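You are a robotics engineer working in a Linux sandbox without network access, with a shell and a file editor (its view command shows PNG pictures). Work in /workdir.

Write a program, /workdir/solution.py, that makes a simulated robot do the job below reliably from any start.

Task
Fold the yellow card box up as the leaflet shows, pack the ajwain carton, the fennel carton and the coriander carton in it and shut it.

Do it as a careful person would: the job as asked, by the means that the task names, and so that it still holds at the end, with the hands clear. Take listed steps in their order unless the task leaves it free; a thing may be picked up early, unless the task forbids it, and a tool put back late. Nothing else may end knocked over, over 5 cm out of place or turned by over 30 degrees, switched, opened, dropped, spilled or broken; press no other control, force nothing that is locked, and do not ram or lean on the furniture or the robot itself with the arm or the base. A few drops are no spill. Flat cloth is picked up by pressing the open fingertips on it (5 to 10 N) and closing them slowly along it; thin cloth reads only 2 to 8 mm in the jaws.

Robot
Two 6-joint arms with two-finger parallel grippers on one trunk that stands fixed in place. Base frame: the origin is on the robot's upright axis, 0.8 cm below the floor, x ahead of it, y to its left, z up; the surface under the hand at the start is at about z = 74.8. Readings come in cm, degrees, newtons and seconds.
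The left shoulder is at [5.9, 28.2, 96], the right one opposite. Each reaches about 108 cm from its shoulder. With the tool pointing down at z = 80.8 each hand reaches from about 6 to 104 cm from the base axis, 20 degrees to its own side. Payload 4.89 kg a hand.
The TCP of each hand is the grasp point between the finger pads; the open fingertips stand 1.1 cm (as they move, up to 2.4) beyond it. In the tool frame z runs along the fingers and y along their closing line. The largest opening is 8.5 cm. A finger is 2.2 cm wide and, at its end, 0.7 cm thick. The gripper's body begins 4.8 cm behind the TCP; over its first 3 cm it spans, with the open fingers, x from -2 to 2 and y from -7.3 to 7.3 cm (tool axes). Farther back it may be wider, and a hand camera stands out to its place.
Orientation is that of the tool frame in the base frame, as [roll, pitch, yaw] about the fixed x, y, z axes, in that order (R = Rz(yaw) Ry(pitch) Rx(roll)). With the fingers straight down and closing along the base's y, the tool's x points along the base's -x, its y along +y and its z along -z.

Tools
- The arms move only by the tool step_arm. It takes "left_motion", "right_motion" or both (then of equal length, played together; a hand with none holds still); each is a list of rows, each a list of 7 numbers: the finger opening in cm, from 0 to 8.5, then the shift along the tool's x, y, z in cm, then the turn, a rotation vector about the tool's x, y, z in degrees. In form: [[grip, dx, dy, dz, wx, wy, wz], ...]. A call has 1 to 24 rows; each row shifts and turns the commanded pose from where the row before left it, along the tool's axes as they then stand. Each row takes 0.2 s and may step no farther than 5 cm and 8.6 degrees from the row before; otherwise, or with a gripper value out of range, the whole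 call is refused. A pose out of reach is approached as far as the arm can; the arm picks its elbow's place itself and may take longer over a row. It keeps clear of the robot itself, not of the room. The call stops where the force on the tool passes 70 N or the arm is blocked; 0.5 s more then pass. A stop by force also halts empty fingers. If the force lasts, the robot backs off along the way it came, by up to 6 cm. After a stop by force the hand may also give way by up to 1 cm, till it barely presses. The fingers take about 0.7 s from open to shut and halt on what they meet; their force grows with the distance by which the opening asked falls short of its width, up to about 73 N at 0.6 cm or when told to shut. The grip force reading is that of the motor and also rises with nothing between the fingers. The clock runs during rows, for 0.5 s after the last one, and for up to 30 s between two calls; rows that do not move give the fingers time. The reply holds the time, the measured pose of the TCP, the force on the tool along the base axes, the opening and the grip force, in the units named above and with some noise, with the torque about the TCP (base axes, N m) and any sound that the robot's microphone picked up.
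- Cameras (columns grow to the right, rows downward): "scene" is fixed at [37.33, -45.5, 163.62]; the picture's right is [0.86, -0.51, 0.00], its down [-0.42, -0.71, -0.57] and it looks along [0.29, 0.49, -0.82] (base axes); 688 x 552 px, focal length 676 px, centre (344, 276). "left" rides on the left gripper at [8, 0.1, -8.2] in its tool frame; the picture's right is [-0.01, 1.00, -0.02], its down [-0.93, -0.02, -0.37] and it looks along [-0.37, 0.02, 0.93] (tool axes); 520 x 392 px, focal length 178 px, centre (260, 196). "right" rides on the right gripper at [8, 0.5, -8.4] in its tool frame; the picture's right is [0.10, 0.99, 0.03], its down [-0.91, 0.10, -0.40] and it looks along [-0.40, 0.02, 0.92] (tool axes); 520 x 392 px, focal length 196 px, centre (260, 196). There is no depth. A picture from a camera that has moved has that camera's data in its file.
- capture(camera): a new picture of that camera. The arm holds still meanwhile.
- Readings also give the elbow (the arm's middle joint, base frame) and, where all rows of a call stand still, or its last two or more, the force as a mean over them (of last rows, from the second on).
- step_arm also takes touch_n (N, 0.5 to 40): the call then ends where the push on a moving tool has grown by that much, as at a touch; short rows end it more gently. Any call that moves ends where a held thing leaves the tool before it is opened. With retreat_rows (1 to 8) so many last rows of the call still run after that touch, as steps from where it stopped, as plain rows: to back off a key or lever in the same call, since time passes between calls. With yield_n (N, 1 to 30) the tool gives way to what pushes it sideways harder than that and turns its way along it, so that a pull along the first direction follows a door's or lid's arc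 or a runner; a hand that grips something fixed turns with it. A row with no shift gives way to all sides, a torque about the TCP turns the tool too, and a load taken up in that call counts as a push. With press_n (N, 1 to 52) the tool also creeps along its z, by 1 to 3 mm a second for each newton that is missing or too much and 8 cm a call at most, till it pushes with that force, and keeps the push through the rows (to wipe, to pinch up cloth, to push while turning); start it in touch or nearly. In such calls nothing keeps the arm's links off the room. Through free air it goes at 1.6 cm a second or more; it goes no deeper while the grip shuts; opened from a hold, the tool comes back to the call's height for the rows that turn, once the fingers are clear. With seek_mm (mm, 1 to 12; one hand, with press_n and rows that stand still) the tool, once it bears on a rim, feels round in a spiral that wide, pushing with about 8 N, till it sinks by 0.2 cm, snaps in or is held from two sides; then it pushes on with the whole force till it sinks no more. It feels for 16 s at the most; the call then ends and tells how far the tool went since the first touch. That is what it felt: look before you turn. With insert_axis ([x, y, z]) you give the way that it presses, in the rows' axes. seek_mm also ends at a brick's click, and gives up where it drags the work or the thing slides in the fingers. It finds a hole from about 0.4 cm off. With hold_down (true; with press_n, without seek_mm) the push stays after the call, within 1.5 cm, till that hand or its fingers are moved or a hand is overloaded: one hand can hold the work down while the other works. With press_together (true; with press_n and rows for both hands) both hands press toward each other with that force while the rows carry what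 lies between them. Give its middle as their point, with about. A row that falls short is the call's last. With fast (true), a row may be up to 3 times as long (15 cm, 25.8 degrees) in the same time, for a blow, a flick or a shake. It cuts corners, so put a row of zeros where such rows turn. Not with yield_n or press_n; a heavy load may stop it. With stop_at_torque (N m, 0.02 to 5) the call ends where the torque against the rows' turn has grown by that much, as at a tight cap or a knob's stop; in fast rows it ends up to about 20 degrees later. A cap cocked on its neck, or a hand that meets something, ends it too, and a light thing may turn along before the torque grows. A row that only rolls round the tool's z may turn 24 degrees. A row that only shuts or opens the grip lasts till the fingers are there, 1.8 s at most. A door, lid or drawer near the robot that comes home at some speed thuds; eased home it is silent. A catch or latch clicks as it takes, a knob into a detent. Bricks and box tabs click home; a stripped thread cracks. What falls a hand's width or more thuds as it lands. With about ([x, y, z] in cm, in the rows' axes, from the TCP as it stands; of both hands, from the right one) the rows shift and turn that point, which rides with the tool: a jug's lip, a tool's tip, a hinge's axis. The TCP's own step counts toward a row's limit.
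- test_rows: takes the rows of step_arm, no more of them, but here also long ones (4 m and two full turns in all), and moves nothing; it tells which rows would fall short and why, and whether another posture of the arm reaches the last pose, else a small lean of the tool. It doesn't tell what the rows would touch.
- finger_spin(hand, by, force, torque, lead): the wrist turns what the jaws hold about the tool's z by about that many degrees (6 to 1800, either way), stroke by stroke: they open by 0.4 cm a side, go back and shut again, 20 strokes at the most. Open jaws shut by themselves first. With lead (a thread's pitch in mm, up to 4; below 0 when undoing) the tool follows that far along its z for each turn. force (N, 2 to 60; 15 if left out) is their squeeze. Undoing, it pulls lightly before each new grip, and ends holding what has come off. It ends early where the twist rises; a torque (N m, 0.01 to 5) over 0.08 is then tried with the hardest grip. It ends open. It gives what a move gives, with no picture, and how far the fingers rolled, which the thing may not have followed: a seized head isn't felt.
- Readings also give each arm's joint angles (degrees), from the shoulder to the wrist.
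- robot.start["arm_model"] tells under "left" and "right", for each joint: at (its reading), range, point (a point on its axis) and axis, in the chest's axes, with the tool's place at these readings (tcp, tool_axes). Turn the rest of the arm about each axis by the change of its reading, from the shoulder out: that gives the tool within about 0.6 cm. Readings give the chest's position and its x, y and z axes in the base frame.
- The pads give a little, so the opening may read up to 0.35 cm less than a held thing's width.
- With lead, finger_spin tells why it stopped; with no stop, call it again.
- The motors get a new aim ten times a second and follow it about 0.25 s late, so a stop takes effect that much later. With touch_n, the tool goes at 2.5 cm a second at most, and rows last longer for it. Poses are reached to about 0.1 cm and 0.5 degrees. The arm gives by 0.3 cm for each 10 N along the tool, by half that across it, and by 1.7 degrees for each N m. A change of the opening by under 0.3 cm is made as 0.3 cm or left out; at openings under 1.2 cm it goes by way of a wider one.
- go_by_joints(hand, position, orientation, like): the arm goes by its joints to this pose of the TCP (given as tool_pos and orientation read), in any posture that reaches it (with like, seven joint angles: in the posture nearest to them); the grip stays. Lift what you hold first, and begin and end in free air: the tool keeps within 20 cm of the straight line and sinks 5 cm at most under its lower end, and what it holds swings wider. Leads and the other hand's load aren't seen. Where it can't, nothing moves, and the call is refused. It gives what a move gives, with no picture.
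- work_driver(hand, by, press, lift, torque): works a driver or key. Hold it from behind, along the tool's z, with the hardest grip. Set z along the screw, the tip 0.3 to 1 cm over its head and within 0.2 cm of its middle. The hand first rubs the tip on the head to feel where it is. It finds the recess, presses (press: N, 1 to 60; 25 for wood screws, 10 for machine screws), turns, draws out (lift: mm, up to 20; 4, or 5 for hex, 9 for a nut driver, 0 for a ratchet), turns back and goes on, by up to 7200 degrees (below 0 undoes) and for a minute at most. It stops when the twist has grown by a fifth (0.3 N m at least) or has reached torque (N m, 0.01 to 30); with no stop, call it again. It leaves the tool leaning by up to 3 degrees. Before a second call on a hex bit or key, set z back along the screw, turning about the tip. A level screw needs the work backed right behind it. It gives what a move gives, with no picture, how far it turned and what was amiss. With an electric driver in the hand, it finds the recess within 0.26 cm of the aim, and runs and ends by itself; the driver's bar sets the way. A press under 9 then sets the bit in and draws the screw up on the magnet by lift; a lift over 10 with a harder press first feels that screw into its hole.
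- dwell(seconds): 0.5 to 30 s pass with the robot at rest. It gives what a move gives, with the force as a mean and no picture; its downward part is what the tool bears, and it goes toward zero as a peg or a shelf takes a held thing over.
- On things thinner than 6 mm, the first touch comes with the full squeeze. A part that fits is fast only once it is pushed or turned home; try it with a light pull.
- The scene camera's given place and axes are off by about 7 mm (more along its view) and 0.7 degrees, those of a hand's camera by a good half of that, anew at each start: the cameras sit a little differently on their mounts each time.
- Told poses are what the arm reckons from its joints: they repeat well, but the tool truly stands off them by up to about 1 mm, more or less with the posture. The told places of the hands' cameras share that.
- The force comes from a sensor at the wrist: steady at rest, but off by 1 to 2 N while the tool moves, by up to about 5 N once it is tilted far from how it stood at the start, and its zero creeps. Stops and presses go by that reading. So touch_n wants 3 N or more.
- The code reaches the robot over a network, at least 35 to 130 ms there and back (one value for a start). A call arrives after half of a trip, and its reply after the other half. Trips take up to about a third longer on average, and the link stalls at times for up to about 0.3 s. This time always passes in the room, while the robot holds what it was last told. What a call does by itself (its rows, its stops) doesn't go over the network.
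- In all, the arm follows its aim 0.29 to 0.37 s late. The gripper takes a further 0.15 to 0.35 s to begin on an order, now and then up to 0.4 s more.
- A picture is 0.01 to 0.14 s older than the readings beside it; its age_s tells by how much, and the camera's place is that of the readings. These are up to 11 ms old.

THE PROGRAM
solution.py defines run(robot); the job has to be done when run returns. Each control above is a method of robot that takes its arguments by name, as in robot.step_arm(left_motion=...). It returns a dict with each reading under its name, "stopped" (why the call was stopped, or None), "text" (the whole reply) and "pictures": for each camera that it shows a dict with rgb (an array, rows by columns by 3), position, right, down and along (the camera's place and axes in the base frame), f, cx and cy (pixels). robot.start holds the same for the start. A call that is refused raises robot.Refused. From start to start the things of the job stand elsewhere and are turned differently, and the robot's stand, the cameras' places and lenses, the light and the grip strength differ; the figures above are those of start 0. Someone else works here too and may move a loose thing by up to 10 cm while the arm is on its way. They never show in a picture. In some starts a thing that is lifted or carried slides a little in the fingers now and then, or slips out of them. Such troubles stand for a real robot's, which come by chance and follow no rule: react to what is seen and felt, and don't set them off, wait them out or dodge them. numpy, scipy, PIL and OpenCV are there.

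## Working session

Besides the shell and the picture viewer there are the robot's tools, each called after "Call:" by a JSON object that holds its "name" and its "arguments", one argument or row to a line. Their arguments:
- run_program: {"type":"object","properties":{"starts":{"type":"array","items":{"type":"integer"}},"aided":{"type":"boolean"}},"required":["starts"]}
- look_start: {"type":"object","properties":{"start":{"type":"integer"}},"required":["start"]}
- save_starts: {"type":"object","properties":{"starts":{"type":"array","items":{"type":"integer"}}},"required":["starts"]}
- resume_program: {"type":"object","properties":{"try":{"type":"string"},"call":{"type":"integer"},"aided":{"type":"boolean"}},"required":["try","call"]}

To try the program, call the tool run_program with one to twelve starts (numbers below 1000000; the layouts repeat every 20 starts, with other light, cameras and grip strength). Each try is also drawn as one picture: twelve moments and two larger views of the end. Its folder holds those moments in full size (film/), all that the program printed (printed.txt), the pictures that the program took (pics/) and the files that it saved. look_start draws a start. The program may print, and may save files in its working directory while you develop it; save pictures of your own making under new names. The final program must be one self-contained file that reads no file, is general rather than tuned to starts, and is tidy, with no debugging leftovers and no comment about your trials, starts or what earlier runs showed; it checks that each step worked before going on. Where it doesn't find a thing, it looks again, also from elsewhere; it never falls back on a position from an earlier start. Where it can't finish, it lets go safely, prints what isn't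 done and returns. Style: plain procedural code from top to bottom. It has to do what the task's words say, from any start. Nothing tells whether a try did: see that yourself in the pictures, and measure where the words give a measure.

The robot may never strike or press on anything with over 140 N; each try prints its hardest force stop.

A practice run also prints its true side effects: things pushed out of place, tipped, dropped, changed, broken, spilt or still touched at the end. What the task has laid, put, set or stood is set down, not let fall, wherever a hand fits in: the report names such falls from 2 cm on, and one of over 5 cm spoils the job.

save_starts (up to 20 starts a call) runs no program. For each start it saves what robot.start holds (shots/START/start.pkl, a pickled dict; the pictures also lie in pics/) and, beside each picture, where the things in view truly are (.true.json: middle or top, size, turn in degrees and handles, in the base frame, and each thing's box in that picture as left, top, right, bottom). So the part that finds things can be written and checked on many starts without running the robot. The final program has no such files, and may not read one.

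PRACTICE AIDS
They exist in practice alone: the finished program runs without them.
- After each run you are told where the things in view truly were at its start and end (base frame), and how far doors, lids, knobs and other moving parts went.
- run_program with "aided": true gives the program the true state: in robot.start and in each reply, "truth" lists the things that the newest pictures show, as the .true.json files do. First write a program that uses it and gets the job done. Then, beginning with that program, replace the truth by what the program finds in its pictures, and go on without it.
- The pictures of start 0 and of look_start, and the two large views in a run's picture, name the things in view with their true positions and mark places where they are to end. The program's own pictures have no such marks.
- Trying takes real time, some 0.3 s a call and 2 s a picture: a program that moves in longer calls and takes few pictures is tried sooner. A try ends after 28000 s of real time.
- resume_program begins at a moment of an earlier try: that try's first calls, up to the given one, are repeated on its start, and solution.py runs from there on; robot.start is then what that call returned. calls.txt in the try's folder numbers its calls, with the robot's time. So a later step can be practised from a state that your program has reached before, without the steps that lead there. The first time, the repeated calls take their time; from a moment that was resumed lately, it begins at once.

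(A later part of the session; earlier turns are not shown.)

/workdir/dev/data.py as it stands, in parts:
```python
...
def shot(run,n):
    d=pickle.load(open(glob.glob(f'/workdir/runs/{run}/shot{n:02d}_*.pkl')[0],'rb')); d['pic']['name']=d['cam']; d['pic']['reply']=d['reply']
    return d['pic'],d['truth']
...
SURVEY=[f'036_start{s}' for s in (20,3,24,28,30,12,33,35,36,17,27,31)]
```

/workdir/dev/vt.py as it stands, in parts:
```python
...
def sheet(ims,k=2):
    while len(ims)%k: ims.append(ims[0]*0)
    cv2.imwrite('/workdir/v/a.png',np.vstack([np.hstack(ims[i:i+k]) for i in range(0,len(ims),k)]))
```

```bash
cd /workdir && for e in e5 e6 e7 e11 e13; do echo "#### $e"; cat dev/$e.py; done
```

```text
#### e5
def run(robot):
    begin(robot); setbox()
    move({'left':[tip_pose((-8,16,14),(-90,0,0),4)],'right':[tip_pose((0,-5,12),(90,0,-32),5)]})
    take_hold('right',(0,-1.5),(90,0,-32),5,42)
    shot('right')
    setbox(False)
    fold_panel('left',(-9.15,0),(-1,0),4.8,-90,150,(0,5.5))
    setbox(False)
    move({'left':[tip_pose((0,9,9),(-90,0,0),4)]})
    shot('right')
    fold_panel('left',(9.15,0),(1,0),4.8,-90,150,(0,5.5))
    setbox(False)
    move({'left':[tip_pose((0,12,8),(-90,0,0),0)]})
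    shot('right','left','scene')
    fold_ear('left',1,1,(-90,0,10),150)
    fold_ear('left',-1,1,(-90,0,10),150,1.2)
    shot('right','left','scene')
#### e6
def run(robot):
    begin(robot); setbox(); S['pose']['left']=(*S['pose']['left'][:2],4.0)
    hand='left'
    for sx,holds in ((1,(3,6,12)),(-1,(0,0,10))):
        hinge=vec(sx*9.15,5.5,.15); out=vec(sx,0,0); way=(-90,12*sx,0); finger = np.sign(aim(*way)[:, 1] @ out)
        pose = lambda a,r=3.7: tip_pose(hinge + out * (r*cosd(a)+.15*sind(a)) + UP * (r*sind(a)-.15*cosd(a)), way, 4, finger)
        move({hand:[pose(70,9),pose(55,5),pose(55)]})
        for t in holds:
            move({hand:[pose(a) for a in (75,95,115,130,141)]})
            if t: S['reply']=robot.dwell(seconds=t)
            rep(f'top{t}',hand,finger)
            move({hand:[pose(a) for a in (120,100,80,60)]}); rep('free',hand,finger)
        move({hand:[pose(70,9)]})
    setbox(False)
    fold_ear('left',-1,1,-90+180,140)
    fold_ear('left',1,1,-90,140)
    shot('right','left','scene')
#### e7
def run(robot):
    begin(robot); setbox()
    lift('right'); resync('left')
    move({'right':[tip_pose((6,-12,10),(90,0,0),4.5)],'left':[tip_pose((0,4,10),(-90,0,32),5)]})
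    take_hold('left',(0,2),(-90,0,32),5,30)
    setbox(False)
    fold_ear('right',1,-1,90,142)
    fold_ear('right',-1,-1,-90,142)
    move({'right':[tip_pose((0,-15,9),(0,0,0),7.5)]})
    shot('right','left','scene'); setbox(False)
    hand='right'; grip=7.5; tilt=3.2; length=10.1
    hinge, out = vec(0,-8.65, 0.15), vec(0,-1, 0)
    way = (0, tilt * out[0], tilt * out[1])
    finger = np.sign(aim(*way)[:, 1] @ out)
    pose = lambda r, z: tip_pose(hinge + out * r + UP * z, way, grip, finger)
    move({hand: [pose(length + 0.6, 8), pose(length + 0.6, 2), pose(length + 0.6, 0.5)]})
    move({hand: [pose(length + 0.6, -0.8)]}, 0.2, touch_n=3); rep('table',hand,finger)
    z = tip_now(hand, finger)[2] - 0.15
    move({hand: [pose(length, z-0.05), pose(length - 0.35, z-0.08)]}, 0.3); rep('edge',hand,finger)
    length = (tip_now(hand, finger) - hinge) @ out
    for a in (2,5,9,13,17,21,25,30,35,40,46,52):
        r=length-np.interp(a,[0,10,25,50],[.35,.4,.55,.6])
        move({hand: [pose(r * cosd(a), z + r * sind(a))]}); rep(a,hand,finger)
    shot('right','left','scene')
    move({hand: [pose(8,9),pose(11,7)]}); rep('off',hand,finger)
#### e11
def sounds():
    s=[l for l in S['reply']['text'].split('\n') if not l.startswith(('left','right','chest','time'))]
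    if s: log(s)
def corners(outer, inner, down):
    outer, inner = vec(*outer), vec(*inner)
    grip = float(np.linalg.norm(inner - outer))
    y = (inner - outer) / grip
    x = np.cross(y, down); x /= np.linalg.norm(x)
    axes = S["axes"] @ np.column_stack([x, y, np.cross(x, y)])
    return world((outer + inner) / 2) - axes @ vec(1.1, 0, tip_length(grip)), axes, min(grip,8.5)
def run(robot):
    begin(robot); setbox()
    hand='right'
    dr=lambda a:vec(-cosd(a),sind(a))
    def chain(fw,wt,iw,d): return vec(-8.65,.15)+4.8*dr(fw)+.7*dr(fw+wt)+d*dr(fw+wt+iw)
    po=lambda y,z,t=-12,g=5.5: tip_pose((0,y,z),(0,0,t),g,-1)
    up=[po(-8.65-10.1*cosd(a)+.3,10.1*sind(a)-1.05) for a in range(15,95,8)]
    arc=lambda c: po(-8.4+4.1*sind(c)-.15*cosd(c),4.95+4.1*cosd(c)+.15*sind(c))
    move({hand:[po(-20,7),po(-20,3),po(-19.6,0.95),po(-19,0.95)]+up+[arc(c) for c in (20,40,60,65)]}); rep('up',hand,-1)
    move({hand:[arc(c) for c in (45,25,0)]+[po(-11,8.7),po(-14,7.5),po(-16.5,7),po(-17,11)]}); rep('free',hand)
    face=lambda fw,wt,iw,d=3.0: vec(-3.7,*(chain(fw,wt,iw,d)+.15*dr(fw+wt+iw-90)))
    down=vec(0,sind(20),-cosd(20))
    def both(c,x,dy=1.2,z=4.0,t=20): return corners((x,c[1]+dy,z),c,vec(0,sind(t),-cosd(t)))
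    c=face(40,18,0)
    resync('left'); lift('left')
    way=(-90,0,32)
    move({hand:[both(c+[0,-2,4],-10.8,z=8,t=35),both(c+[0,-1,0],-10.8,t=35)],'left':[tip_pose((9.7,2.5,9),way,5),tip_pose((9.7,2.5,2.2),way,5)]}); rep('pre','left')
    move({'left':[tip_pose((9.15,2.5,2.2),way,3),tip_pose((9.15,2.5,2.2),way,0)]}); rep('gripped','left')
    hold_down('left',10); rep('held','left')
    shot('right','left')
    for fw,wt,iw,x in((50,20,0,-10.8),(65,22,2,-10.8),(80,25,5,-10.8),(81,25,5,-10),(82,26,5,-9.25),(88,30,9,-9.25),(89,37,13,-9.25),(88,50,13,-9.25),(87,62,13,-9.25),(87,74,13,-9.25),(87,84,13,-9.25)):
        c=face(fw,wt,iw); move({hand:[both(c,x,t=np.interp(fw,[45,80],[35,20]))]}); rep(f'{fw} {wt}',hand,1)
    shot('right','left')
    R=np.linalg.norm(c-vec(-9.25,c[1]+1.2,4.0))
    def swing(psi,el,tilt,R=R): return corners(c+R*vec(-cosd(psi)*cosd(el),-sind(psi)*cosd(el),sind(el)),c,vec(-sind(psi)*sind(tilt),cosd(psi)*sind(tilt),-cosd(tilt)))
    move({hand:[swing(-12,0,20),swing(-12,9,20)]}); rep('raised',hand,1)
    move({hand:[swing(p,9,np.interp(p,[-12,90],[20,8])) for p in np.linspace(-5,90,13)]}); rep('spun',hand,1)
    lower=lambda fw,h=1.75: vec(-3.7,*(vec(-8.65,.15)+h*dr(fw)+.15*dr(fw-90)))
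    move({hand:[swing(90,e,np.interp(e,[-32,9],[0,8])) for e in (1,-7,-15,-23,-31)]}); rep('lowered',hand,1)
    shot('right','left')
    for th in (100,107,115,125,135,145,155,165,172,180):
        wt=min(th-13,95-(th>160)*5); fw=88+2*(th>140)
        move({hand:[corners(lower(fw),face(fw,wt,th-wt),-UP)]}); rep(f"{th} {S['reply']['right_finger_force']}",hand,1); sounds()
        if th in(145,): shot('left')
        if np.linalg.norm(force(hand))>45: break
    else:
      for g in(.6,):
        move({hand:[shifted(hand,(0,0,0),g)]}); rep(f"{S['reply']['right_finger_force']}",hand,1); sounds()
    move({hand:[shifted(hand,(0,0,0),4),shifted(hand,(0,0,7),4)]}); rep('off')
    shot('left','right','scene')
#### e13
def sounds():
    s=[l for l in S['reply']['text'].split('\n') if not l.startswith(('left','right','chest','time'))]
    if s: log(s)
def corners(outer, inner, down):
    outer, inner = vec(*outer), vec(*inner)
    grip = float(np.linalg.norm(inner - outer))
    y = (inner - outer) / grip
    x = np.cross(y, down); x /= np.linalg.norm(x)
    axes = S["axes"] @ np.column_stack([x, y, np.cross(x, y)])
    return world((outer + inner) / 2) - axes @ vec(1.1, 0, tip_length(grip)), axes, min(grip,8.5)
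def run(robot):
    begin(robot); setbox()
    hand='right'
    dr=lambda a:vec(-cosd(a),sind(a))
    def chain(fw,wt,iw,d): return vec(-8.65,.15)+4.8*dr(fw)+.7*dr(fw+wt)+d*dr(fw+wt+iw)
    face=lambda fw,wt,iw,d=3.0: vec(-3.8,*(chain(fw,wt,iw,d)+.15*dr(fw+wt+iw-90)))
    def both(c,x,t,dy=1.2,z=4.0): return corners((x,c[1]+dy,z),c,vec(0,sind(t),-cosd(t)))
    for part in (((50,20,0,-10.8),(65,22,2,-10.8),(80,25,5,-10.8)),((81,25,5,-10),(82,26,5,-9.25)),((88,30,9,-9.25),(89,37,13,-9.25),(88,50,13,-9.25),(87,62,13,-9.25),(87,74,10,-9.25),(87,87,8,-9.25))):
        move({hand:[both(face(fw,wt,iw),x,np.interp(fw+wt+iw,[65,110,182],[35,20,-5]),z=min(4.0,face(fw,wt,iw)[2]-1.5)) for fw,wt,iw,x in part]}); rep(f'{part[-1]}',hand,1)
    c=face(87,87,8); log(c)
    def swing(psi,el,tilt,R): return corners(c+R*vec(-cosd(psi)*cosd(el),-sind(psi)*cosd(el),sind(el)),c,vec(-sind(psi)*sind(tilt),cosd(psi)*sind(tilt),-cosd(tilt)))
    move({hand:[swing(p,-15,np.interp(p,[-12,90],[-5,-3]),np.interp(p,[-12,20,45,90],[5.8,7.7,7.7,5.6])) for p in np.linspace(-5,45,7)]}); rep('half',hand,1)
    move({hand:[swing(p,np.interp(p,[45,90],[-15,-25]),np.interp(p,[-12,90],[-5,-3]),np.interp(p,[-12,20,45,90],[5.8,7.7,7.7,5.6])) for p in np.linspace(51,90,7)]}); rep('spun',hand,1)
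    def pinch(fw,wt,iw,d,lean):
        u=face(fw,wt,iw,d); dy=u[1]+8.85
        return corners(u-vec(0,dy,dy*np.tan(np.radians(lean))),u,-UP)
    for iw,d,lean in ((8,3,25),(16,3,25),(28,3.1,22),(38,3.3,17),(46,3.5,11),(52,3.7,5),(57,3.8,0)):
        move({hand:[pinch(90,96,iw,d,lean)]}); rep(f"{iw} {S['reply']['right_finger_force']}",hand,1)
    z=tip_now(hand)[2]
    for g in (2.35,2.0,1.65,1.3,.95,.6):
        move({hand:[corners((-3.8,-8.85+max(0,1-g)/2,z),(-3.8,-8.85+max(0,1-g)/2+g,z),-UP)]}); rep(f"{g} {S['reply']['right_finger_force']}",hand,1); sounds()
    shot('left','right')
    move({hand:[shifted(hand,(0,0,0),4),shifted(hand,(0,0,7),4)]}); rep('off')
    shot('left','right','scene')
```

```bash
cd /workdir && for e in e21 e23 e25 e26 e27; do echo "#### $e"; cat dev/$e.py; done; cat dev/data.py dev/vt.py dev/t3.py
```

```text
#### e21
def run(robot):
    begin(robot); setbox()
    S['pose']['left']=(*S['pose']['left'][:2],0.)
    way=(0,0,0)
    go({'right':[tip_pose((0,-8.3,9),way,0),tip_pose((0,-8,6),way,0),tip_pose((0,-8,5),way,0),tip_pose((0,-8,3.9),way,0)]}); rep('press')
    go({'right':[wall(0,0,7),wall(0,4,7),wall(0,4),wall(0,.5)]}); rep('wall')
    resync('left')
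    go({'left':[shifted('left',(0,0,0),4),shifted('left',(0,2,8),4),tip_pose((0,30,22),(-20,0,40),7),lid_grip(0,22,7,24)]})
    go({'right':[wall(p,.5) for p in (5,11,17,22)]}); shot('left','scene'); rep('pitched')
    go({'left':[lid_grip(0,22,7),lid_grip(0,22,0)]}); rep('lid','left')
    go({'right':[wall(22,4),wall(22,4,8),ears(12,8,22),ears(12,1,22)]}); shot('right'); rep('behind')
    go({'right':[ears(7.6,1,22,8)]}); rep('swept')
    go({'right':[ears(7.6,.7,p,8) for p in (17,11,5,0)],'left':[lid_grip(22-p,p,0) for p in (17,11,5,0)]}); rep('down')
    hold_down('right',15); rep('held')
    for part in ((28,35,42),(49,56),(62,)):
        go({'left':[lid_grip(b,0,0) for b in part]}); rep(part[-1],'left')
    S['reply']=robot.dwell(seconds=2)
    go({'left':[lid_grip(b,0,0) for b in (54,46,38,30)]}); rep('eased','left')
    resync('right'); way=(90,0,-25)
    go({'right':[shifted('right',(0,0,7)),tip_pose((0,0,8),way,5)]}); shot('right'); rep('out')
    go({'right':[tip_pose((0,0,1.3),way,5)]}); hold_down('right',25); rep('hold')
    go({'left':[lid_grip(b,0,0) for b in (38,46,54,62,70,78,85,91)]}); shot('scene','right'); rep(91,'left')
    S['reply']=robot.dwell(seconds=5)
    go({'left':[lid_grip(b,0,0) for b in (83,75,67,59,52)]+[lid_grip(52,0,7),lid_grip(52,0,7,24)]}); shot('left','scene'); rep('free','left')
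    for sx in (-1,1):
        setbox(False); bw,l=now('back wall'),now('lid')
        go({'left':[wing(sx,bw,l,0,6,9),wing(sx,bw,l,0,6),wing(sx,bw,l,0,.6)]}); shot('left'); rep('grip','left')
        for a0,a1 in ((8,48),(56,96),(104,146)):
            go({'left':[wing(sx,bw,l,w,.6) for w in np.linspace(a0,a1,7)]}); shot('left'); rep(a1,'left')
        S['reply']=robot.dwell(seconds=8)
        go({'left':[wing(sx,bw,l,w,.6) for w in np.linspace(138,82,9)]+[wing(sx,bw,l,82,3),wing(sx,bw,l,82,3,9)]}); shot('scene'); rep('free','left')
#### e23
def twist(sx,bw,wait):
    l=0
    go({'left':[wing(sx,bw,l,0,6,6),wing(sx,bw,l,0,6),wing(sx,bw,l,0,0)]}); shot('left'); rep('grip','left')
    for a0,a1 in ((8,96),(104,139)):
        go({'left':[wing(sx,bw,l,w,0) for w in np.linspace(a0,a1,int((a1-a0)/8+2))]}); shot('right'); rep(a1,'left')
    S['reply']=S['robot'].dwell(seconds=wait)
    go({'left':[wing(sx,bw,l,w,0) for w in np.linspace(133,82,9)]+[wing(sx,bw,l,82,3),wing(sx,bw,l,82,3,9)]}); shot('scene'); rep('free','left')
def run(robot):
    begin(robot); setbox()
    bw=38
    twist(-1,bw,8)
    resync('right'); go({'right':[shifted('right',(0,0,8)),wall(0,4,8),wall(0,4),wall(0,.5)],'left':[shifted('left',(10,0,5))]})
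    path=[]
    for k in range(4): yaw_frame(5.5); path.append(wall(0,.5))
    go({'right':path}); hold_down('right',12); shot('left'); rep('yawed'); setbox(False)
    twist(1,bw,16)
    b=100
    go({'left':[flap(bw+8,0,0,6,7,b),flap(bw,0,0,6,7,b)]}); shot('left'); setbox(False)
    go({'left':[flap(bw,0,0,6,0,b),flap(bw,0,0,0,0,b)]}); rep('grip','left')
    resync('right'); go({'right':[wall(0,4),wall(0,4,9),tip_pose((0,-22,14),(90,0,-35),5)]})
    for a0,a1 in ((8,48),(56,96),(102,134)):
        go({'left':[flap(bw,0,f,0,0,b) for f in np.linspace(a0,a1,7)]}); shot('left'); rep(a1,'left')
    S['reply']=robot.dwell(seconds=8); shot('scene')
    go({'left':[flap(bw,0,f,0,0,b) for f in np.linspace(127,80,8)]+[flap(bw,0,80,4,0,b),flap(bw,0,80,4,7,b)]}); shot('left'); rep('free','left'); setbox(False)
    way=(90,0,-40)
    go({'left':[tip_pose((0,32,25),(-45,0,20),5),tip_pose((0,34,18),(-90,0,55),5),push(bw,0,2.5,21),push(bw,0,2,14)],'right':[tip_pose((0,-7.7,11),way,5)]}); rep('under','left')
    go({'right':[tip_pose((0,-7.7,6.3),way,5)]}); hold_down('right',20); shot('right'); rep('hold')
    go({'left':[push(bw+5,0,0,14),push(55,0,0,12),push(63,0,0,10),push(72,2),push(80,5),push(90,8)]}); shot('right'); rep('90','left')
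    go({'left':[push(90,15),push(90,25)]}); shot('scene','right'); rep('25','left')
    for l in (32,38,42,46,50,55,60,65):
        go({'left':[push(90,l)]}); rep(l,'left')
        if np.linalg.norm(force('left'))>18: break
    shot('left','scene','right')
#### e25
def run(robot):
    begin(robot); setbox()
    bw=37
    go({'right':[funnel(12),funnel(5.1)],'left':[shut(bw,0,gap=2,u=14)]}); hold_down('right',25); rep('hold')
    go({'left':[shut(bw+5,0,u=14),shut(55,0,u=12),shut(63,0,u=10),shut(72,2),shut(80,5),shut(90,8),shut(90,15),shut(90,22)]}); rep('22','left',-1)
    go({'left':[shut(90,24,10.5,1.1),shut(90,26,10.2,2.2),shut(90,28,9.5,2.2),shut(90,30,8.8,2.2)]}); rep('30','left',-1)
    go({'left':[shut(90,l,8.8,2.2) for l in (38,42,46,52,58)]}); rep(58,'left',-1)
    go({'left':[shut(90,60,10,1.5),shut(90,64),shut(90,70)]}); rep(70,'left',-1)
    resync('right')
    go({'right':[shifted('right',(-2,0,2)),shifted('right',(-3,-12,4)),tuck(-12,9),tuck(-9.5,8)]}); shot('scene','right'); rep('front')
    go({'right':[tuck(-6.6,8)],'left':[shut(90,73)]}); shot('right'); rep('tuck')
    go({'right':[tuck(-6.9,7.2)],'left':[shut(90,77)]}); shot('right'); rep('in','left',-1)
    go({'right':[tuck(-7.2,6.7)],'left':[shut(90,81)]}); shot('right'); rep('in','left',-1)
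    if np.linalg.norm(force('left'))>15: shot('left','scene','right'); return
    go({'right':[tuck(-14,10)]}); rep('left it','left',-1)
    for l in (84,89,92,95):
        go({'left':[shut(90,l)]}); rep(l,'left',-1)
    S['reply']=robot.dwell(seconds=3); rep('held','left',-1)
    lift('left',10); shot('left','right','scene'); rep('free','left')
    go({'left':[shifted('left',(0,15,10))]})
    go({'right':[tip_pose((0,-7,9),(90,0,-10),6),tip_pose((0,-7,6.5),(90,0,-10),6)]})
    go({'right':[tip_pose((0,-7,4),(90,0,-10),6)]},.3,touch_n=10); rep('pressed')
    lift('right',15); shot('right','scene'); rep('free')
    S['reply']=robot.dwell(seconds=10); rep('later','left')
#### e26
def run(robot):
    begin(robot); setbox(False)
    z=S['origin'][2]; M=world((0,7.35,0)); yaw=truth()['box']['yaw']
    at=lambda x,y,h,spin,lx=0,ly=0:(vec(x,y,z+h),aim(spin,lx,ly),8.5)
    shot('left','right')
    go({'left':[at(62,M[1]+14,34,0)],'right':[at(66,min(M[1]-24,0),34,0)]}); shot('left','right')
    go({'left':[at(56,M[1]+14,30,-70)],'right':[at(58,min(M[1]-22,5),30,70)]}); shot('left','right')
    T=truth(); k=[k for k in T if 'carton' in k and T[k]['centre'][0]<80]
    if k:
        c=T[k[0]]; log(c); spin=(c['yaw']+90)%180-90; w=c['size'][1]
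        pose=lambda h,g:(vec(*c['centre'][:2],z+h+2.2),aim(spin),g)
        go({'right':[pose(9,8.5)]}); shot('right')
        go({'right':[pose(4,w+2),pose(.8,w+2)]})
        for d in (.7,.4,.1,-.2)+((-.5,) if yaw<0 else ()):
            go({'right':[pose(.8,w+d)]}); log(d,S['reply']['right_opening'],S['reply']['right_finger_force'])
        go({'right':[pose(5,w+d)]}); shot('right'); S['reply']=robot.dwell(seconds=1); log('up',S['reply']['right_opening'],S['reply']['right_finger_force'],force('right'),truth().get(k[0]))
        go({'right':[pose(1.5,w+d),pose(.8,w+d),pose(.8,w+1),pose(9,w+1),at(58,-22,25,70)]})
    S['origin']=M
    go({'left':[tip_pose((0,0,6),(-yaw,0,0),7),tip_pose((0,0,1.2),(-yaw,0,0),7)]})
    go({'left':[tip_pose((0,0,-1),(-yaw,0,0),7)]},.2,touch_n=4); rep('touch','left')
    path=[]
    turn=-35 if 30<yaw<70 else 5
    for k in range(10):
        S['axes']=S['axes']@rot(UP*turn/10); S['origin']=S['origin']+vec(-.2,.6,0)
        path.append(tip_pose((0,0,tip_now('left')[2]),(-yaw,0,0),7))
    go({'left':path[:1]+path},press_n=10); S['origin']=world((0,-7.35,0)); rep(f'dragged {yaw+turn}','left'); resync('left')
    lift('left',4)
    go({'left':[tip_pose((0,0,14),(-yaw+60,0,0),8.5)]}); shot('left'); rep('seen','left')
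    go({'left':[tip_pose((0,6,14),(-yaw-80,0,0),8.5)]}); shot('left')
#### e27
def run(robot):
    begin(robot); setbox(False)
    z=S['origin'][2]
    T=truth()
    go({'left':[(vec(55,45,105),aim(0),8.5)]})
    for i,k in enumerate(('fennel carton','ajwain carton','coriander carton')):
        c=T[k]; spin=(c['yaw']+90)%180-90; w=c['size'][1]; h=(.8,.8,.25)[i]
        pose=lambda h,g:(vec(*c['centre'][:2],z+h+2.2),aim(spin),g)
        go({'right':[pose(9,8.5)]}); shot('right'); go({'right':[pose(4,w+2)]}); c=truth()[k]; spin=(c['yaw']-spin+90)%180-90+spin
        go({'right':[pose(4,w+2),pose(h,w+2),pose(h,w+.8)]}); out=[]
        for d in (0,.05,.1,.15,.2,.3,.4,.5,.7):
            if i==1: go({'right':[pose(h,w-d+.8)]}); 
            else: go({'right':[pose(h,w+1.5)]})
            if i==1 and d<.35: go({'right':[pose(h,w-d+.4)]})
            go({'right':[pose(h,w-d)]}); out.append(f"{d}:{w-S['reply']['right_opening']:.2f}/{S['reply']['right_finger_force']:.0f}")
            if 'crack' in S['reply']['text']: break
        log(k,w,*out)
        go({'right':[pose(h,w+2),pose(9,w+2)]})
    go({'right':[(vec(50,-50,110),aim(0,-80,0),8.5)]}); shot('right')
import pickle,glob,json,numpy as np
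def short(t): return {x['name'].replace('yellow card box','').strip() or 'box':x for x in (t['things'] if isinstance(t,dict) else t)}
def start(s):
    d=pickle.load(open(f'/workdir/shots/{s}/start.pkl','rb')); T={}
    for f in glob.glob(f'/workdir/shots/{s}/pics/*.true.json'): T.update(short(json.load(open(f))))
    for k,p in d['pictures'].items(): p['name']=k; p['reply']=d
    return d['pictures'],T
def shot(run,n):
    d=pickle.load(open(glob.glob(f'/workdir/runs/{run}/shot{n:02d}_*.pkl')[0],'rb')); d['pic']['name']=d['cam']; d['pic']['reply']=d['reply']
    return d['pic'],d['truth']
def pose(T):
    b=T['box']; M={'left side':(-9.15,0),'right side':(9.15,0),'front wall':(0,-8.65),'back wall':(0,8.65)}
    P=np.array([complex(*M[k]) for k in M if k in T]+[0]); Q=np.array([complex(*T[k]['pivot'][:2]) for k in M if k in T]+[complex(*b['centre'][:2])])
    a=np.angle(((Q-Q.mean())*np.conj(P-P.mean())).sum()); c=Q.mean()-P.mean()*np.exp(1j*a)
    return np.array([c.real,c.imag,(b['foot_top_z'][0]+b['foot_top_z'][1]+b['centre'][2]-.45)/3,np.degrees(a)])
SURVEY=[f'036_start{s}' for s in (20,3,24,28,30,12,33,35,36,17,27,31)]
import sys,time; sys.path.insert(0,'/workdir/dev')
import data
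exec(open('/workdir/dev/m.py').read()); exec(open('/workdir/dev/v.py').read())
np.set_printoptions(suppress=True,linewidth=200,precision=2)
def reset(): S['mount']={k:0. for k in MOUNT}
reset()
FLAT=dict(thing='box',x=0,y=0,z=74.,yaw=0,**{k:0. for k in CREASES})
def V(p): S['reply']=p['reply']; return view(p['name'],p)
P4=lambda s:vec(s['x'],s['y'],s['z'],s['yaw'])
def err(s,T): e=P4(s)-data.pose(T); e[3]=(e[3]+180)%360-180; return e
NAMES={'far side':'right side','near side':'left side','flap':'lid flap','far wing':'right lid wing','near wing':'left lid wing'}
def tname(k): return NAMES.get(k,k.replace('far','right').replace('near','left'))
def draw(shot,states,k=2):
    im=cv2.resize(np.clip(shot['rgb'][:,:,::-1],0,255).astype(np.uint8),None,fx=k,fy=k,interpolation=cv2.INTER_CUBIC)
    for st in states:
        w,t,n,trust,off,face=find_edges(shot,st,3)
        for p,tr,o in zip(t-off[:,None]*n,trust,off): cv2.circle(im,tuple((((p+.5)*k-.5)*16).astype(int).tolist()),20,(0,255,0) if tr*(abs(o)<1.3)>.5 else (255,0,255),-1,cv2.LINE_AA,4)
    return im
def sheet(ims,k=2):
    while len(ims)%k: ims.append(ims[0]*0)
    cv2.imwrite('/workdir/v/a.png',np.vstack([np.hstack(ims[i:i+k]) for i in range(0,len(ims),k)]))
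exec(open('/workdir/dev/vt.py').read())
ims=[]
def plan(sh):
    z=S['box']['z']; im=np.nan_to_num(np.nanmedian([np.dstack([plan_view(s,s['rgb'][...,k].copy(),z) for k in (2,1,0)]) for s in sh],axis=0)).astype(np.uint8)
    for k in ('front','leaflet','end'): im[(abs(GRID@S[k][0]-S[k][1])<.25)&((GRID.sum(-1)//3)%2==0)]=(0,255,0)
    for c in S['cartons'].values(): im[np.linalg.norm(GRID-(c['x'],c['y']),axis=-1)<1]=(255,255,0)
    return cv2.resize(im[::-1,::-1],None,fx=1.5,fy=1.5)
import warnings; warnings.simplefilter('ignore')
for r in data.SURVEY:
    reset(); D=[data.shot(r,n) for n in range(1,11)]; sh=[V(p) for p,T in D]; T=D[0][1]; t=time.time()
    for p,TT in D[1:6]: T=T|TT
    st=fit(sh[:6],search(sh[:6],FLAT)[0],dict(x=3,y=3,z=2,yaw=6)); st['z']=data.pose(T)[2]
    s1=fit(sh[:6],st,dict(x=3,y=3,yaw=6)|MOUNT,(8,5,3,2,2)); S['mount']={k:s1.pop(k) for k in MOUNT}; S['box']=s1
    S['cartons']={}; out=[]
    for k in CARTONS:
        c=dict(thing=k,z=s1['z'],length=9.6,width=4,height=2.2)
        c=fit(sh[:6],search(sh[:6],c)[0],dict(x=1,y=1,yaw=6,length=.6,width=.3,height=.2),(5,3,2,2)); S['cartons'][k]=c; u=T[k+' carton']
        out+=[vec(c['x']-u['centre'][0],c['y']-u['centre'][1],(c['yaw']-u['yaw']+90)%180-90,c['width']-u['size'][1],c['height']-u['size'][2],agreement(sh[:6],c))]
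    survey_table(sh[:6]); print(r[4:],err(s1,T)[[0,1,3]],*out,f'{time.time()-t:.1f}'); ims.append(plan(sh[:6]))
sheet(ims,4)
```

```bash
cd /workdir && cat dev/kin.py dev/q.py dev/r1.py sh.py top.py; cat dev/t2.py
```

```text
import numpy as np,pickle
from scipy.spatial.transform import Rotation as Rot
D0=pickle.load(open('/workdir/shots/0/start.pkl','rb'))
AM=D0['arm_model']; CH=np.array([0,0,96.])
def fk(h,q):
    m=AM[h]; R=np.eye(3); t=np.zeros(3); P=[];A=[]
    for i in range(7):
        p=np.array(m['point'][i]); a=np.array(m['axis'][i])
        P.append(R@p+t+CH); A.append(R@a)
        Ri=Rot.from_rotvec(a*np.radians(q[i]-m['at'][i])).as_matrix()
        t=t+R@(p-Ri@p); R=R@Ri
    return R@m['tcp']+t+CH, R@np.array(m['tool_axes']).T,np.array(P),np.array(A)
def ik(h,p,R,q=None,n=60):
    q=np.array(AM[h]['at'] if q is None else q,float); rg=np.array(AM[h]['range'])
    for _ in range(n):
        x,Rx,P,A=fk(h,q)
        e=np.r_[p-x,20*Rot.from_matrix(R@Rx.T).as_rotvec()]
        if np.linalg.norm(e)<0.02: break
        J=np.vstack([np.cross(A,x-P).T,20*A.T])
        dq=np.degrees(J.T@np.linalg.solve(J@J.T+0.5*np.eye(6),e))
        q=np.clip(q+dq/max(1,abs(dq).max()/15),rg[:,0],rg[:,1])
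    return q,np.linalg.norm(e)
def ext(g): return np.interp(g,[0,2,4,6,8.5],[2.37,2.39,2.21,1.88,1.07])
def hand_spheres(g):
    e=ext(g); s=[]
    for k in(1,-1):
        s+=[[0,k*(g/2+.3),e-.8,.9],[0,k*(g/2+.6),e-2.7,1.2],[0,k*(g/2+1.8),e-4.8,1.6],[0,k*(g/4+3.8),e/2-6,1.4],[0,k*5.8,-7-g/5,1.4],[0,k*(1+g/4),-5,2]]
    s+=[[0,0,-9.5,4.2],[0,0,-13,4],[0,0,-17,4],[0,0,-21,4.2],[0,0,-26,4.6],[8.3,0,-9.3,2.8],[-5,0,-9,1.8]]
    return np.array(s)
def spheres(h,q,g):
    x,R,P,A=fk(h,q); s=hand_spheres(g); s[:,:3]=s[:,:3]@R.T+x
    out=[s]
    w3=x-24.2*R[:,2]; lat=(P[5]-P[4]); lat/=np.linalg.norm(lat); f=(w3-P[5])/10
    for a,b,r in ((w3,P[5]-2*f,4.5),(P[5],P[4]-2*lat,4.5),(P[4],P[3],4.5),(P[3],P[3]+13*lat,6.5),(P[3]+13*lat,P[1],6)):
        n=int(np.linalg.norm(b-a)/3)+2
        out.append(np.c_[np.linspace(a,b,n),np.full(n,r)])
    return np.vstack(out)
def gap(a,b):
    d=np.linalg.norm(a[:,None,:3]-b[None,:,:3],axis=2)-a[:,None,3]-b[None,:,3]
    i=np.unravel_index(d.argmin(),d.shape); return d.min(),i
if __name__=='__main__':
    D=np.diag([-1.,1,-1])
    for lean in (0,15,30,45):
        R=Rot.from_euler('x',lean,degrees=True).as_matrix()@Rot.from_euler('z',90,degrees=True).as_matrix()@D
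        row=[]
        for x in (50,60,70,80,90):
            q=None
            for y in range(-10,80,2):
                q,e=ik('right',np.array([x,y,77.]),R,q)
                if e>0.1 or q[3]<15: break
            row.append((x,y-2))
        print(lean,row)
import sys; sys.path.insert(0,'/workdir/dev')
exec(open('/workdir/dev/m.py').read())
import kin
np.set_printoptions(suppress=True,linewidth=200,precision=1)
def frame(x=68,y=11,yaw=-12,z=74.8): S['origin']=vec(x,y,z); S['axes']=rot(UP*yaw)
def sol(h,pose):
    q=None
    a=aim_of(pose[1])
    for k in np.linspace(.2,1,5): q,e=kin.ik(h,pose[0],aim(*(a*k)),q)
    return q,e
def chk(tag,l=None,r=None):
    out=[tag]; sp={}
    for h,p in (('left',l),('right',r)):
        if p is None: continue
        q,e=sol(h,p); s=kin.spheres(h,q,p[2]); sp[h]=s
        out+=[h[0],np.delete(q,2).round(),f"e{e:.1f} low{(s[12:,2]-s[12:,3]).min()-S['origin'][2]:.1f} xmax{(s[:,0]+s[:,3]).max():.0f}"]
    if len(sp)==2: out.append(f"gap {kin.gap(sp['left'],sp['right'])[0]:.1f}")
    print(*out)
frame()
exec(open('/workdir/dev/q.py').read()); exec(open('/workdir/dev/g.py').read())
def ear(sx,sy,spin,a,h=2.2,lean=8):
    return tip_pose(vec(sx*9.15, sy*8.32, 0.15)+ rot(vec(0, sx*lean, 0)) @ vec(-sx*4.0*sind(a), sy*4.0*cosd(a), h),(spin + sx*sy*a, sx*lean, 0),1)
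K={'R far ear':('right',lambda:ear(1,-1,90,100,8)),'R far ear0':('right',lambda:ear(1,-1,90,30,8)),'R sweep':('right',lambda:ears(12,8,22)),'R swept':('right',lambda:ears(7.6,7,0,8)),
'R pack':('right',lambda:tip_pose((5,1,9),(90,0,0),4)),
'L far side':('left',lambda:tip_pose((14.5,0,8),(-90,12,0),4)),'L lid':('left',lambda:lid_grip(0,22,7,24)),'L lid91':('left',lambda:lid_grip(91,0,0)),'L lid52':('left',lambda:lid_grip(52,0,7,24)),
'L farwing':('left',lambda:wing(1,38,0,0,6,6)),'L nearwing139':('left',lambda:wing(-1,38,0,139,0)),'L flap':('left',lambda:flap(38,0,0,6,7,100)),'L flap134':('left',lambda:flap(38,0,134,0,0,100)),'L flap80':('left',lambda:flap(38,0,80,0,7,100)),'L shut':('left',lambda:shut(37,0,gap=2,u=14))}
for k,(h,f) in K.items():
    print(k)
    for yaw in (-15,0,15):
        row=[]
        for y in (-10,0,10,20,30):
            q=None; ok=[]
            for x in range(50,92,2):
                frame(x,y,yaw); p=f()
                q,e=sol(h,p) if q is None else kin.ik(h,p[0],p[1],q,25)
                if e<.1 and q[3]>15: ok.append(x)
                elif ok: break
            row.append(f'{y}:{ok[0]}-{ok[-1]}' if ok else f'{y}:none ')
        print('   ',yaw,*row)
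import sys,glob,pickle,cv2,numpy as np
d=glob.glob(f'runs/{int(sys.argv[1]):03d}*')[0]
ims=[]
for n in sys.argv[2:]:
    f=glob.glob(f'{d}/shot{int(n):02d}_*.pkl')[0]
    im=pickle.load(open(f,'rb'))['pic']['rgb'][:,:,::-1]
    im=cv2.resize(im,(650,490),interpolation=cv2.INTER_CUBIC); cv2.putText(im,n,(5,20),0,.7,(0,0,255),2); ims.append(im)
k=min(3,len(ims)) if len(ims)!=4 else 2
while len(ims)%k: ims.append(ims[0]*0)
cv2.imwrite('v/a.png',np.vstack([np.hstack(ims[i:i+k]) for i in range(0,len(ims),k)]))
import pickle,cv2,numpy as np,json
ims=[]
import sys
for s in range(int(sys.argv[1]),int(sys.argv[1])+20):
    d=pickle.load(open(f'shots/{s}/start.pkl','rb'))
    b=[t for t in json.load(open(f'shots/{s}/pics/000_scene.true.json'))['things'] if t['name']=='yellow card box'][0]
    p=d['pictures']['left']
    y,x=np.meshgrid(np.arange(100,-60,-.4),np.arange(125,25,-.4))
    X=np.stack([x,y,0*x+b['foot_top_z'][1]],-1)-p['position']
    z=np.maximum(X@p['along'],.01)
    im=cv2.remap(p['rgb'],(p['cx']+p['f']*(X@p['right'])/z).astype('f4'),(p['cy']+p['f']*(X@p['down'])/z).astype('f4'),cv2.INTER_LINEAR)[:,:,::-1].copy()
    for xx in (50,100): cv2.line(im,(0,int((125-xx)/.4)),(400,int((125-xx)/.4)),(0,255,0))
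    for yy in (0,50): cv2.line(im,(int((100-yy)/.4),0),(int((100-yy)/.4),250),(0,255,0))
    cv2.putText(im,str(s),(360,30),0,.8,(0,0,255),2); ims.append(im)
cv2.imwrite('v/a.png',np.vstack([np.hstack(ims[k:k+5]) for k in range(0,20,5)]))
exec(open('/workdir/dev/vt.py').read())
R=[];ims=[];cal={}
for r in data.SURVEY:
    reset(); D=[data.shot(r,n) for n in range(1,11)]; sh=[V(p) for p,T in D]; T=D[0][1]; t=time.time()
    st=fit(sh[:6],search(sh[:6],FLAT)[0],dict(x=3,y=3,z=2,yaw=6))
    s0=fit(sh[:6],st,dict(x=3,y=3,z=2,yaw=6)|MOUNT,(8,5,3,2,2))
    st['z']=data.pose(T)[2]
    s1=fit(sh[:6],st,dict(x=3,y=3,yaw=6)|MOUNT,(8,5,3,2,2)); S['mount']={k:s1.pop(k) for k in MOUNT}; cal[r]=(S['mount'],s1)
    out=[]
    for i in (8,9):
        s2=fit([sh[i]],search([sh[i]],s1)[0],dict(x=3,y=3,yaw=6)); out+=[err(s2,D[i][1])[[0,1,3]],round(agreement([sh[i]],s2),2)]
        s3=fit([sh[i]],s2,{k:v for k,v in MOUNT.items() if k[0]=='left'},(4,3,2))
        w,tg,n,trust,off,face=find_edges(sh[i],s3,4); loc=w@np.vstack([c for c,_ in panels(s3).values()])
        X=w@np.vstack(faces(s3,sh[i]['position'])); eye,ax=camera(sh[i],s3)
        ray=np.c_[(tg-sh[i]['centre'])/sh[i]['f'],np.ones(len(tg))]@ax.T; Y=eye+ray*((X[:,2]-eye[2])/ray[:,2])[:,None]
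        R.append(np.c_[loc[:,:2],((Y-X)@rot(UP*s3['yaw']))[:,:2],trust,(tg-sh[i]['centre'])/sh[i]['f'],n,off])
    ims.append(draw(sh[9],[s2]))
    print(r[4:],err(s0,T),err(s1,T)[[0,1,3]],*out,np.array(list(S['mount'].values()))[:6],f'{time.time()-t:.1f}')
import pickle; pickle.dump(cal,open('dev/cal.pkl','wb'))
R=np.vstack(R); R=R[R[:,4]>.8]
rad=np.linalg.norm(R[:,5:7],axis=1); c=(R[:,5:7]*R[:,7:9]).sum(1)/rad
for a in np.arange(0,1.8,.2):
    m=(rad>a)&(rad<a+.2)&(abs(c)>.7); print(f'{a:.1f}',m.sum(),np.median(R[m,9]*np.sign(c[m])).round(2) if m.any() else '',end=' | ')
im=np.full((900,1700,3),255,np.uint8)
for key in np.unique(R[:,:2].round(2),axis=0):
    m=(abs(R[:,:2]-key)<.01).all(1); d=np.median(R[m,2:4],axis=0)
    P=lambda p:(int(620+p[1]*30),int(450+p[0]*30))
    cv2.circle(im,P(key),2,(0,0,0),-1); cv2.line(im,P(key),P(key+10*d),(0,0,255),1)
cv2.imwrite('v/b.png',im); sheet(ims[:4])
```

View /workdir/start0/pics/000_scene.png

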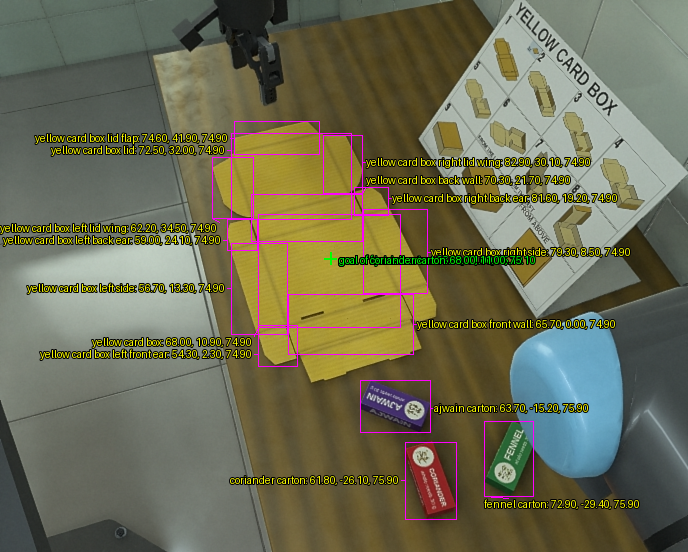

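```bash
cd /workdir && cat > dev/t4.py <<'EOF'
exec(open('/workdir/dev/vt.py').read())
import pickle; cal=pickle.load(open('/workdir/dev/cal.pkl','rb'))
ims=[]
for r in data.SURVEY[:6]:
    for n in (4,7):
        p,T=data.shot(r,n); ims.append(p['rgb'][:,:,::-1].copy())
sheet(ims,4)
EOF
python3 dev/t4.py
```

```text
(no output)
```

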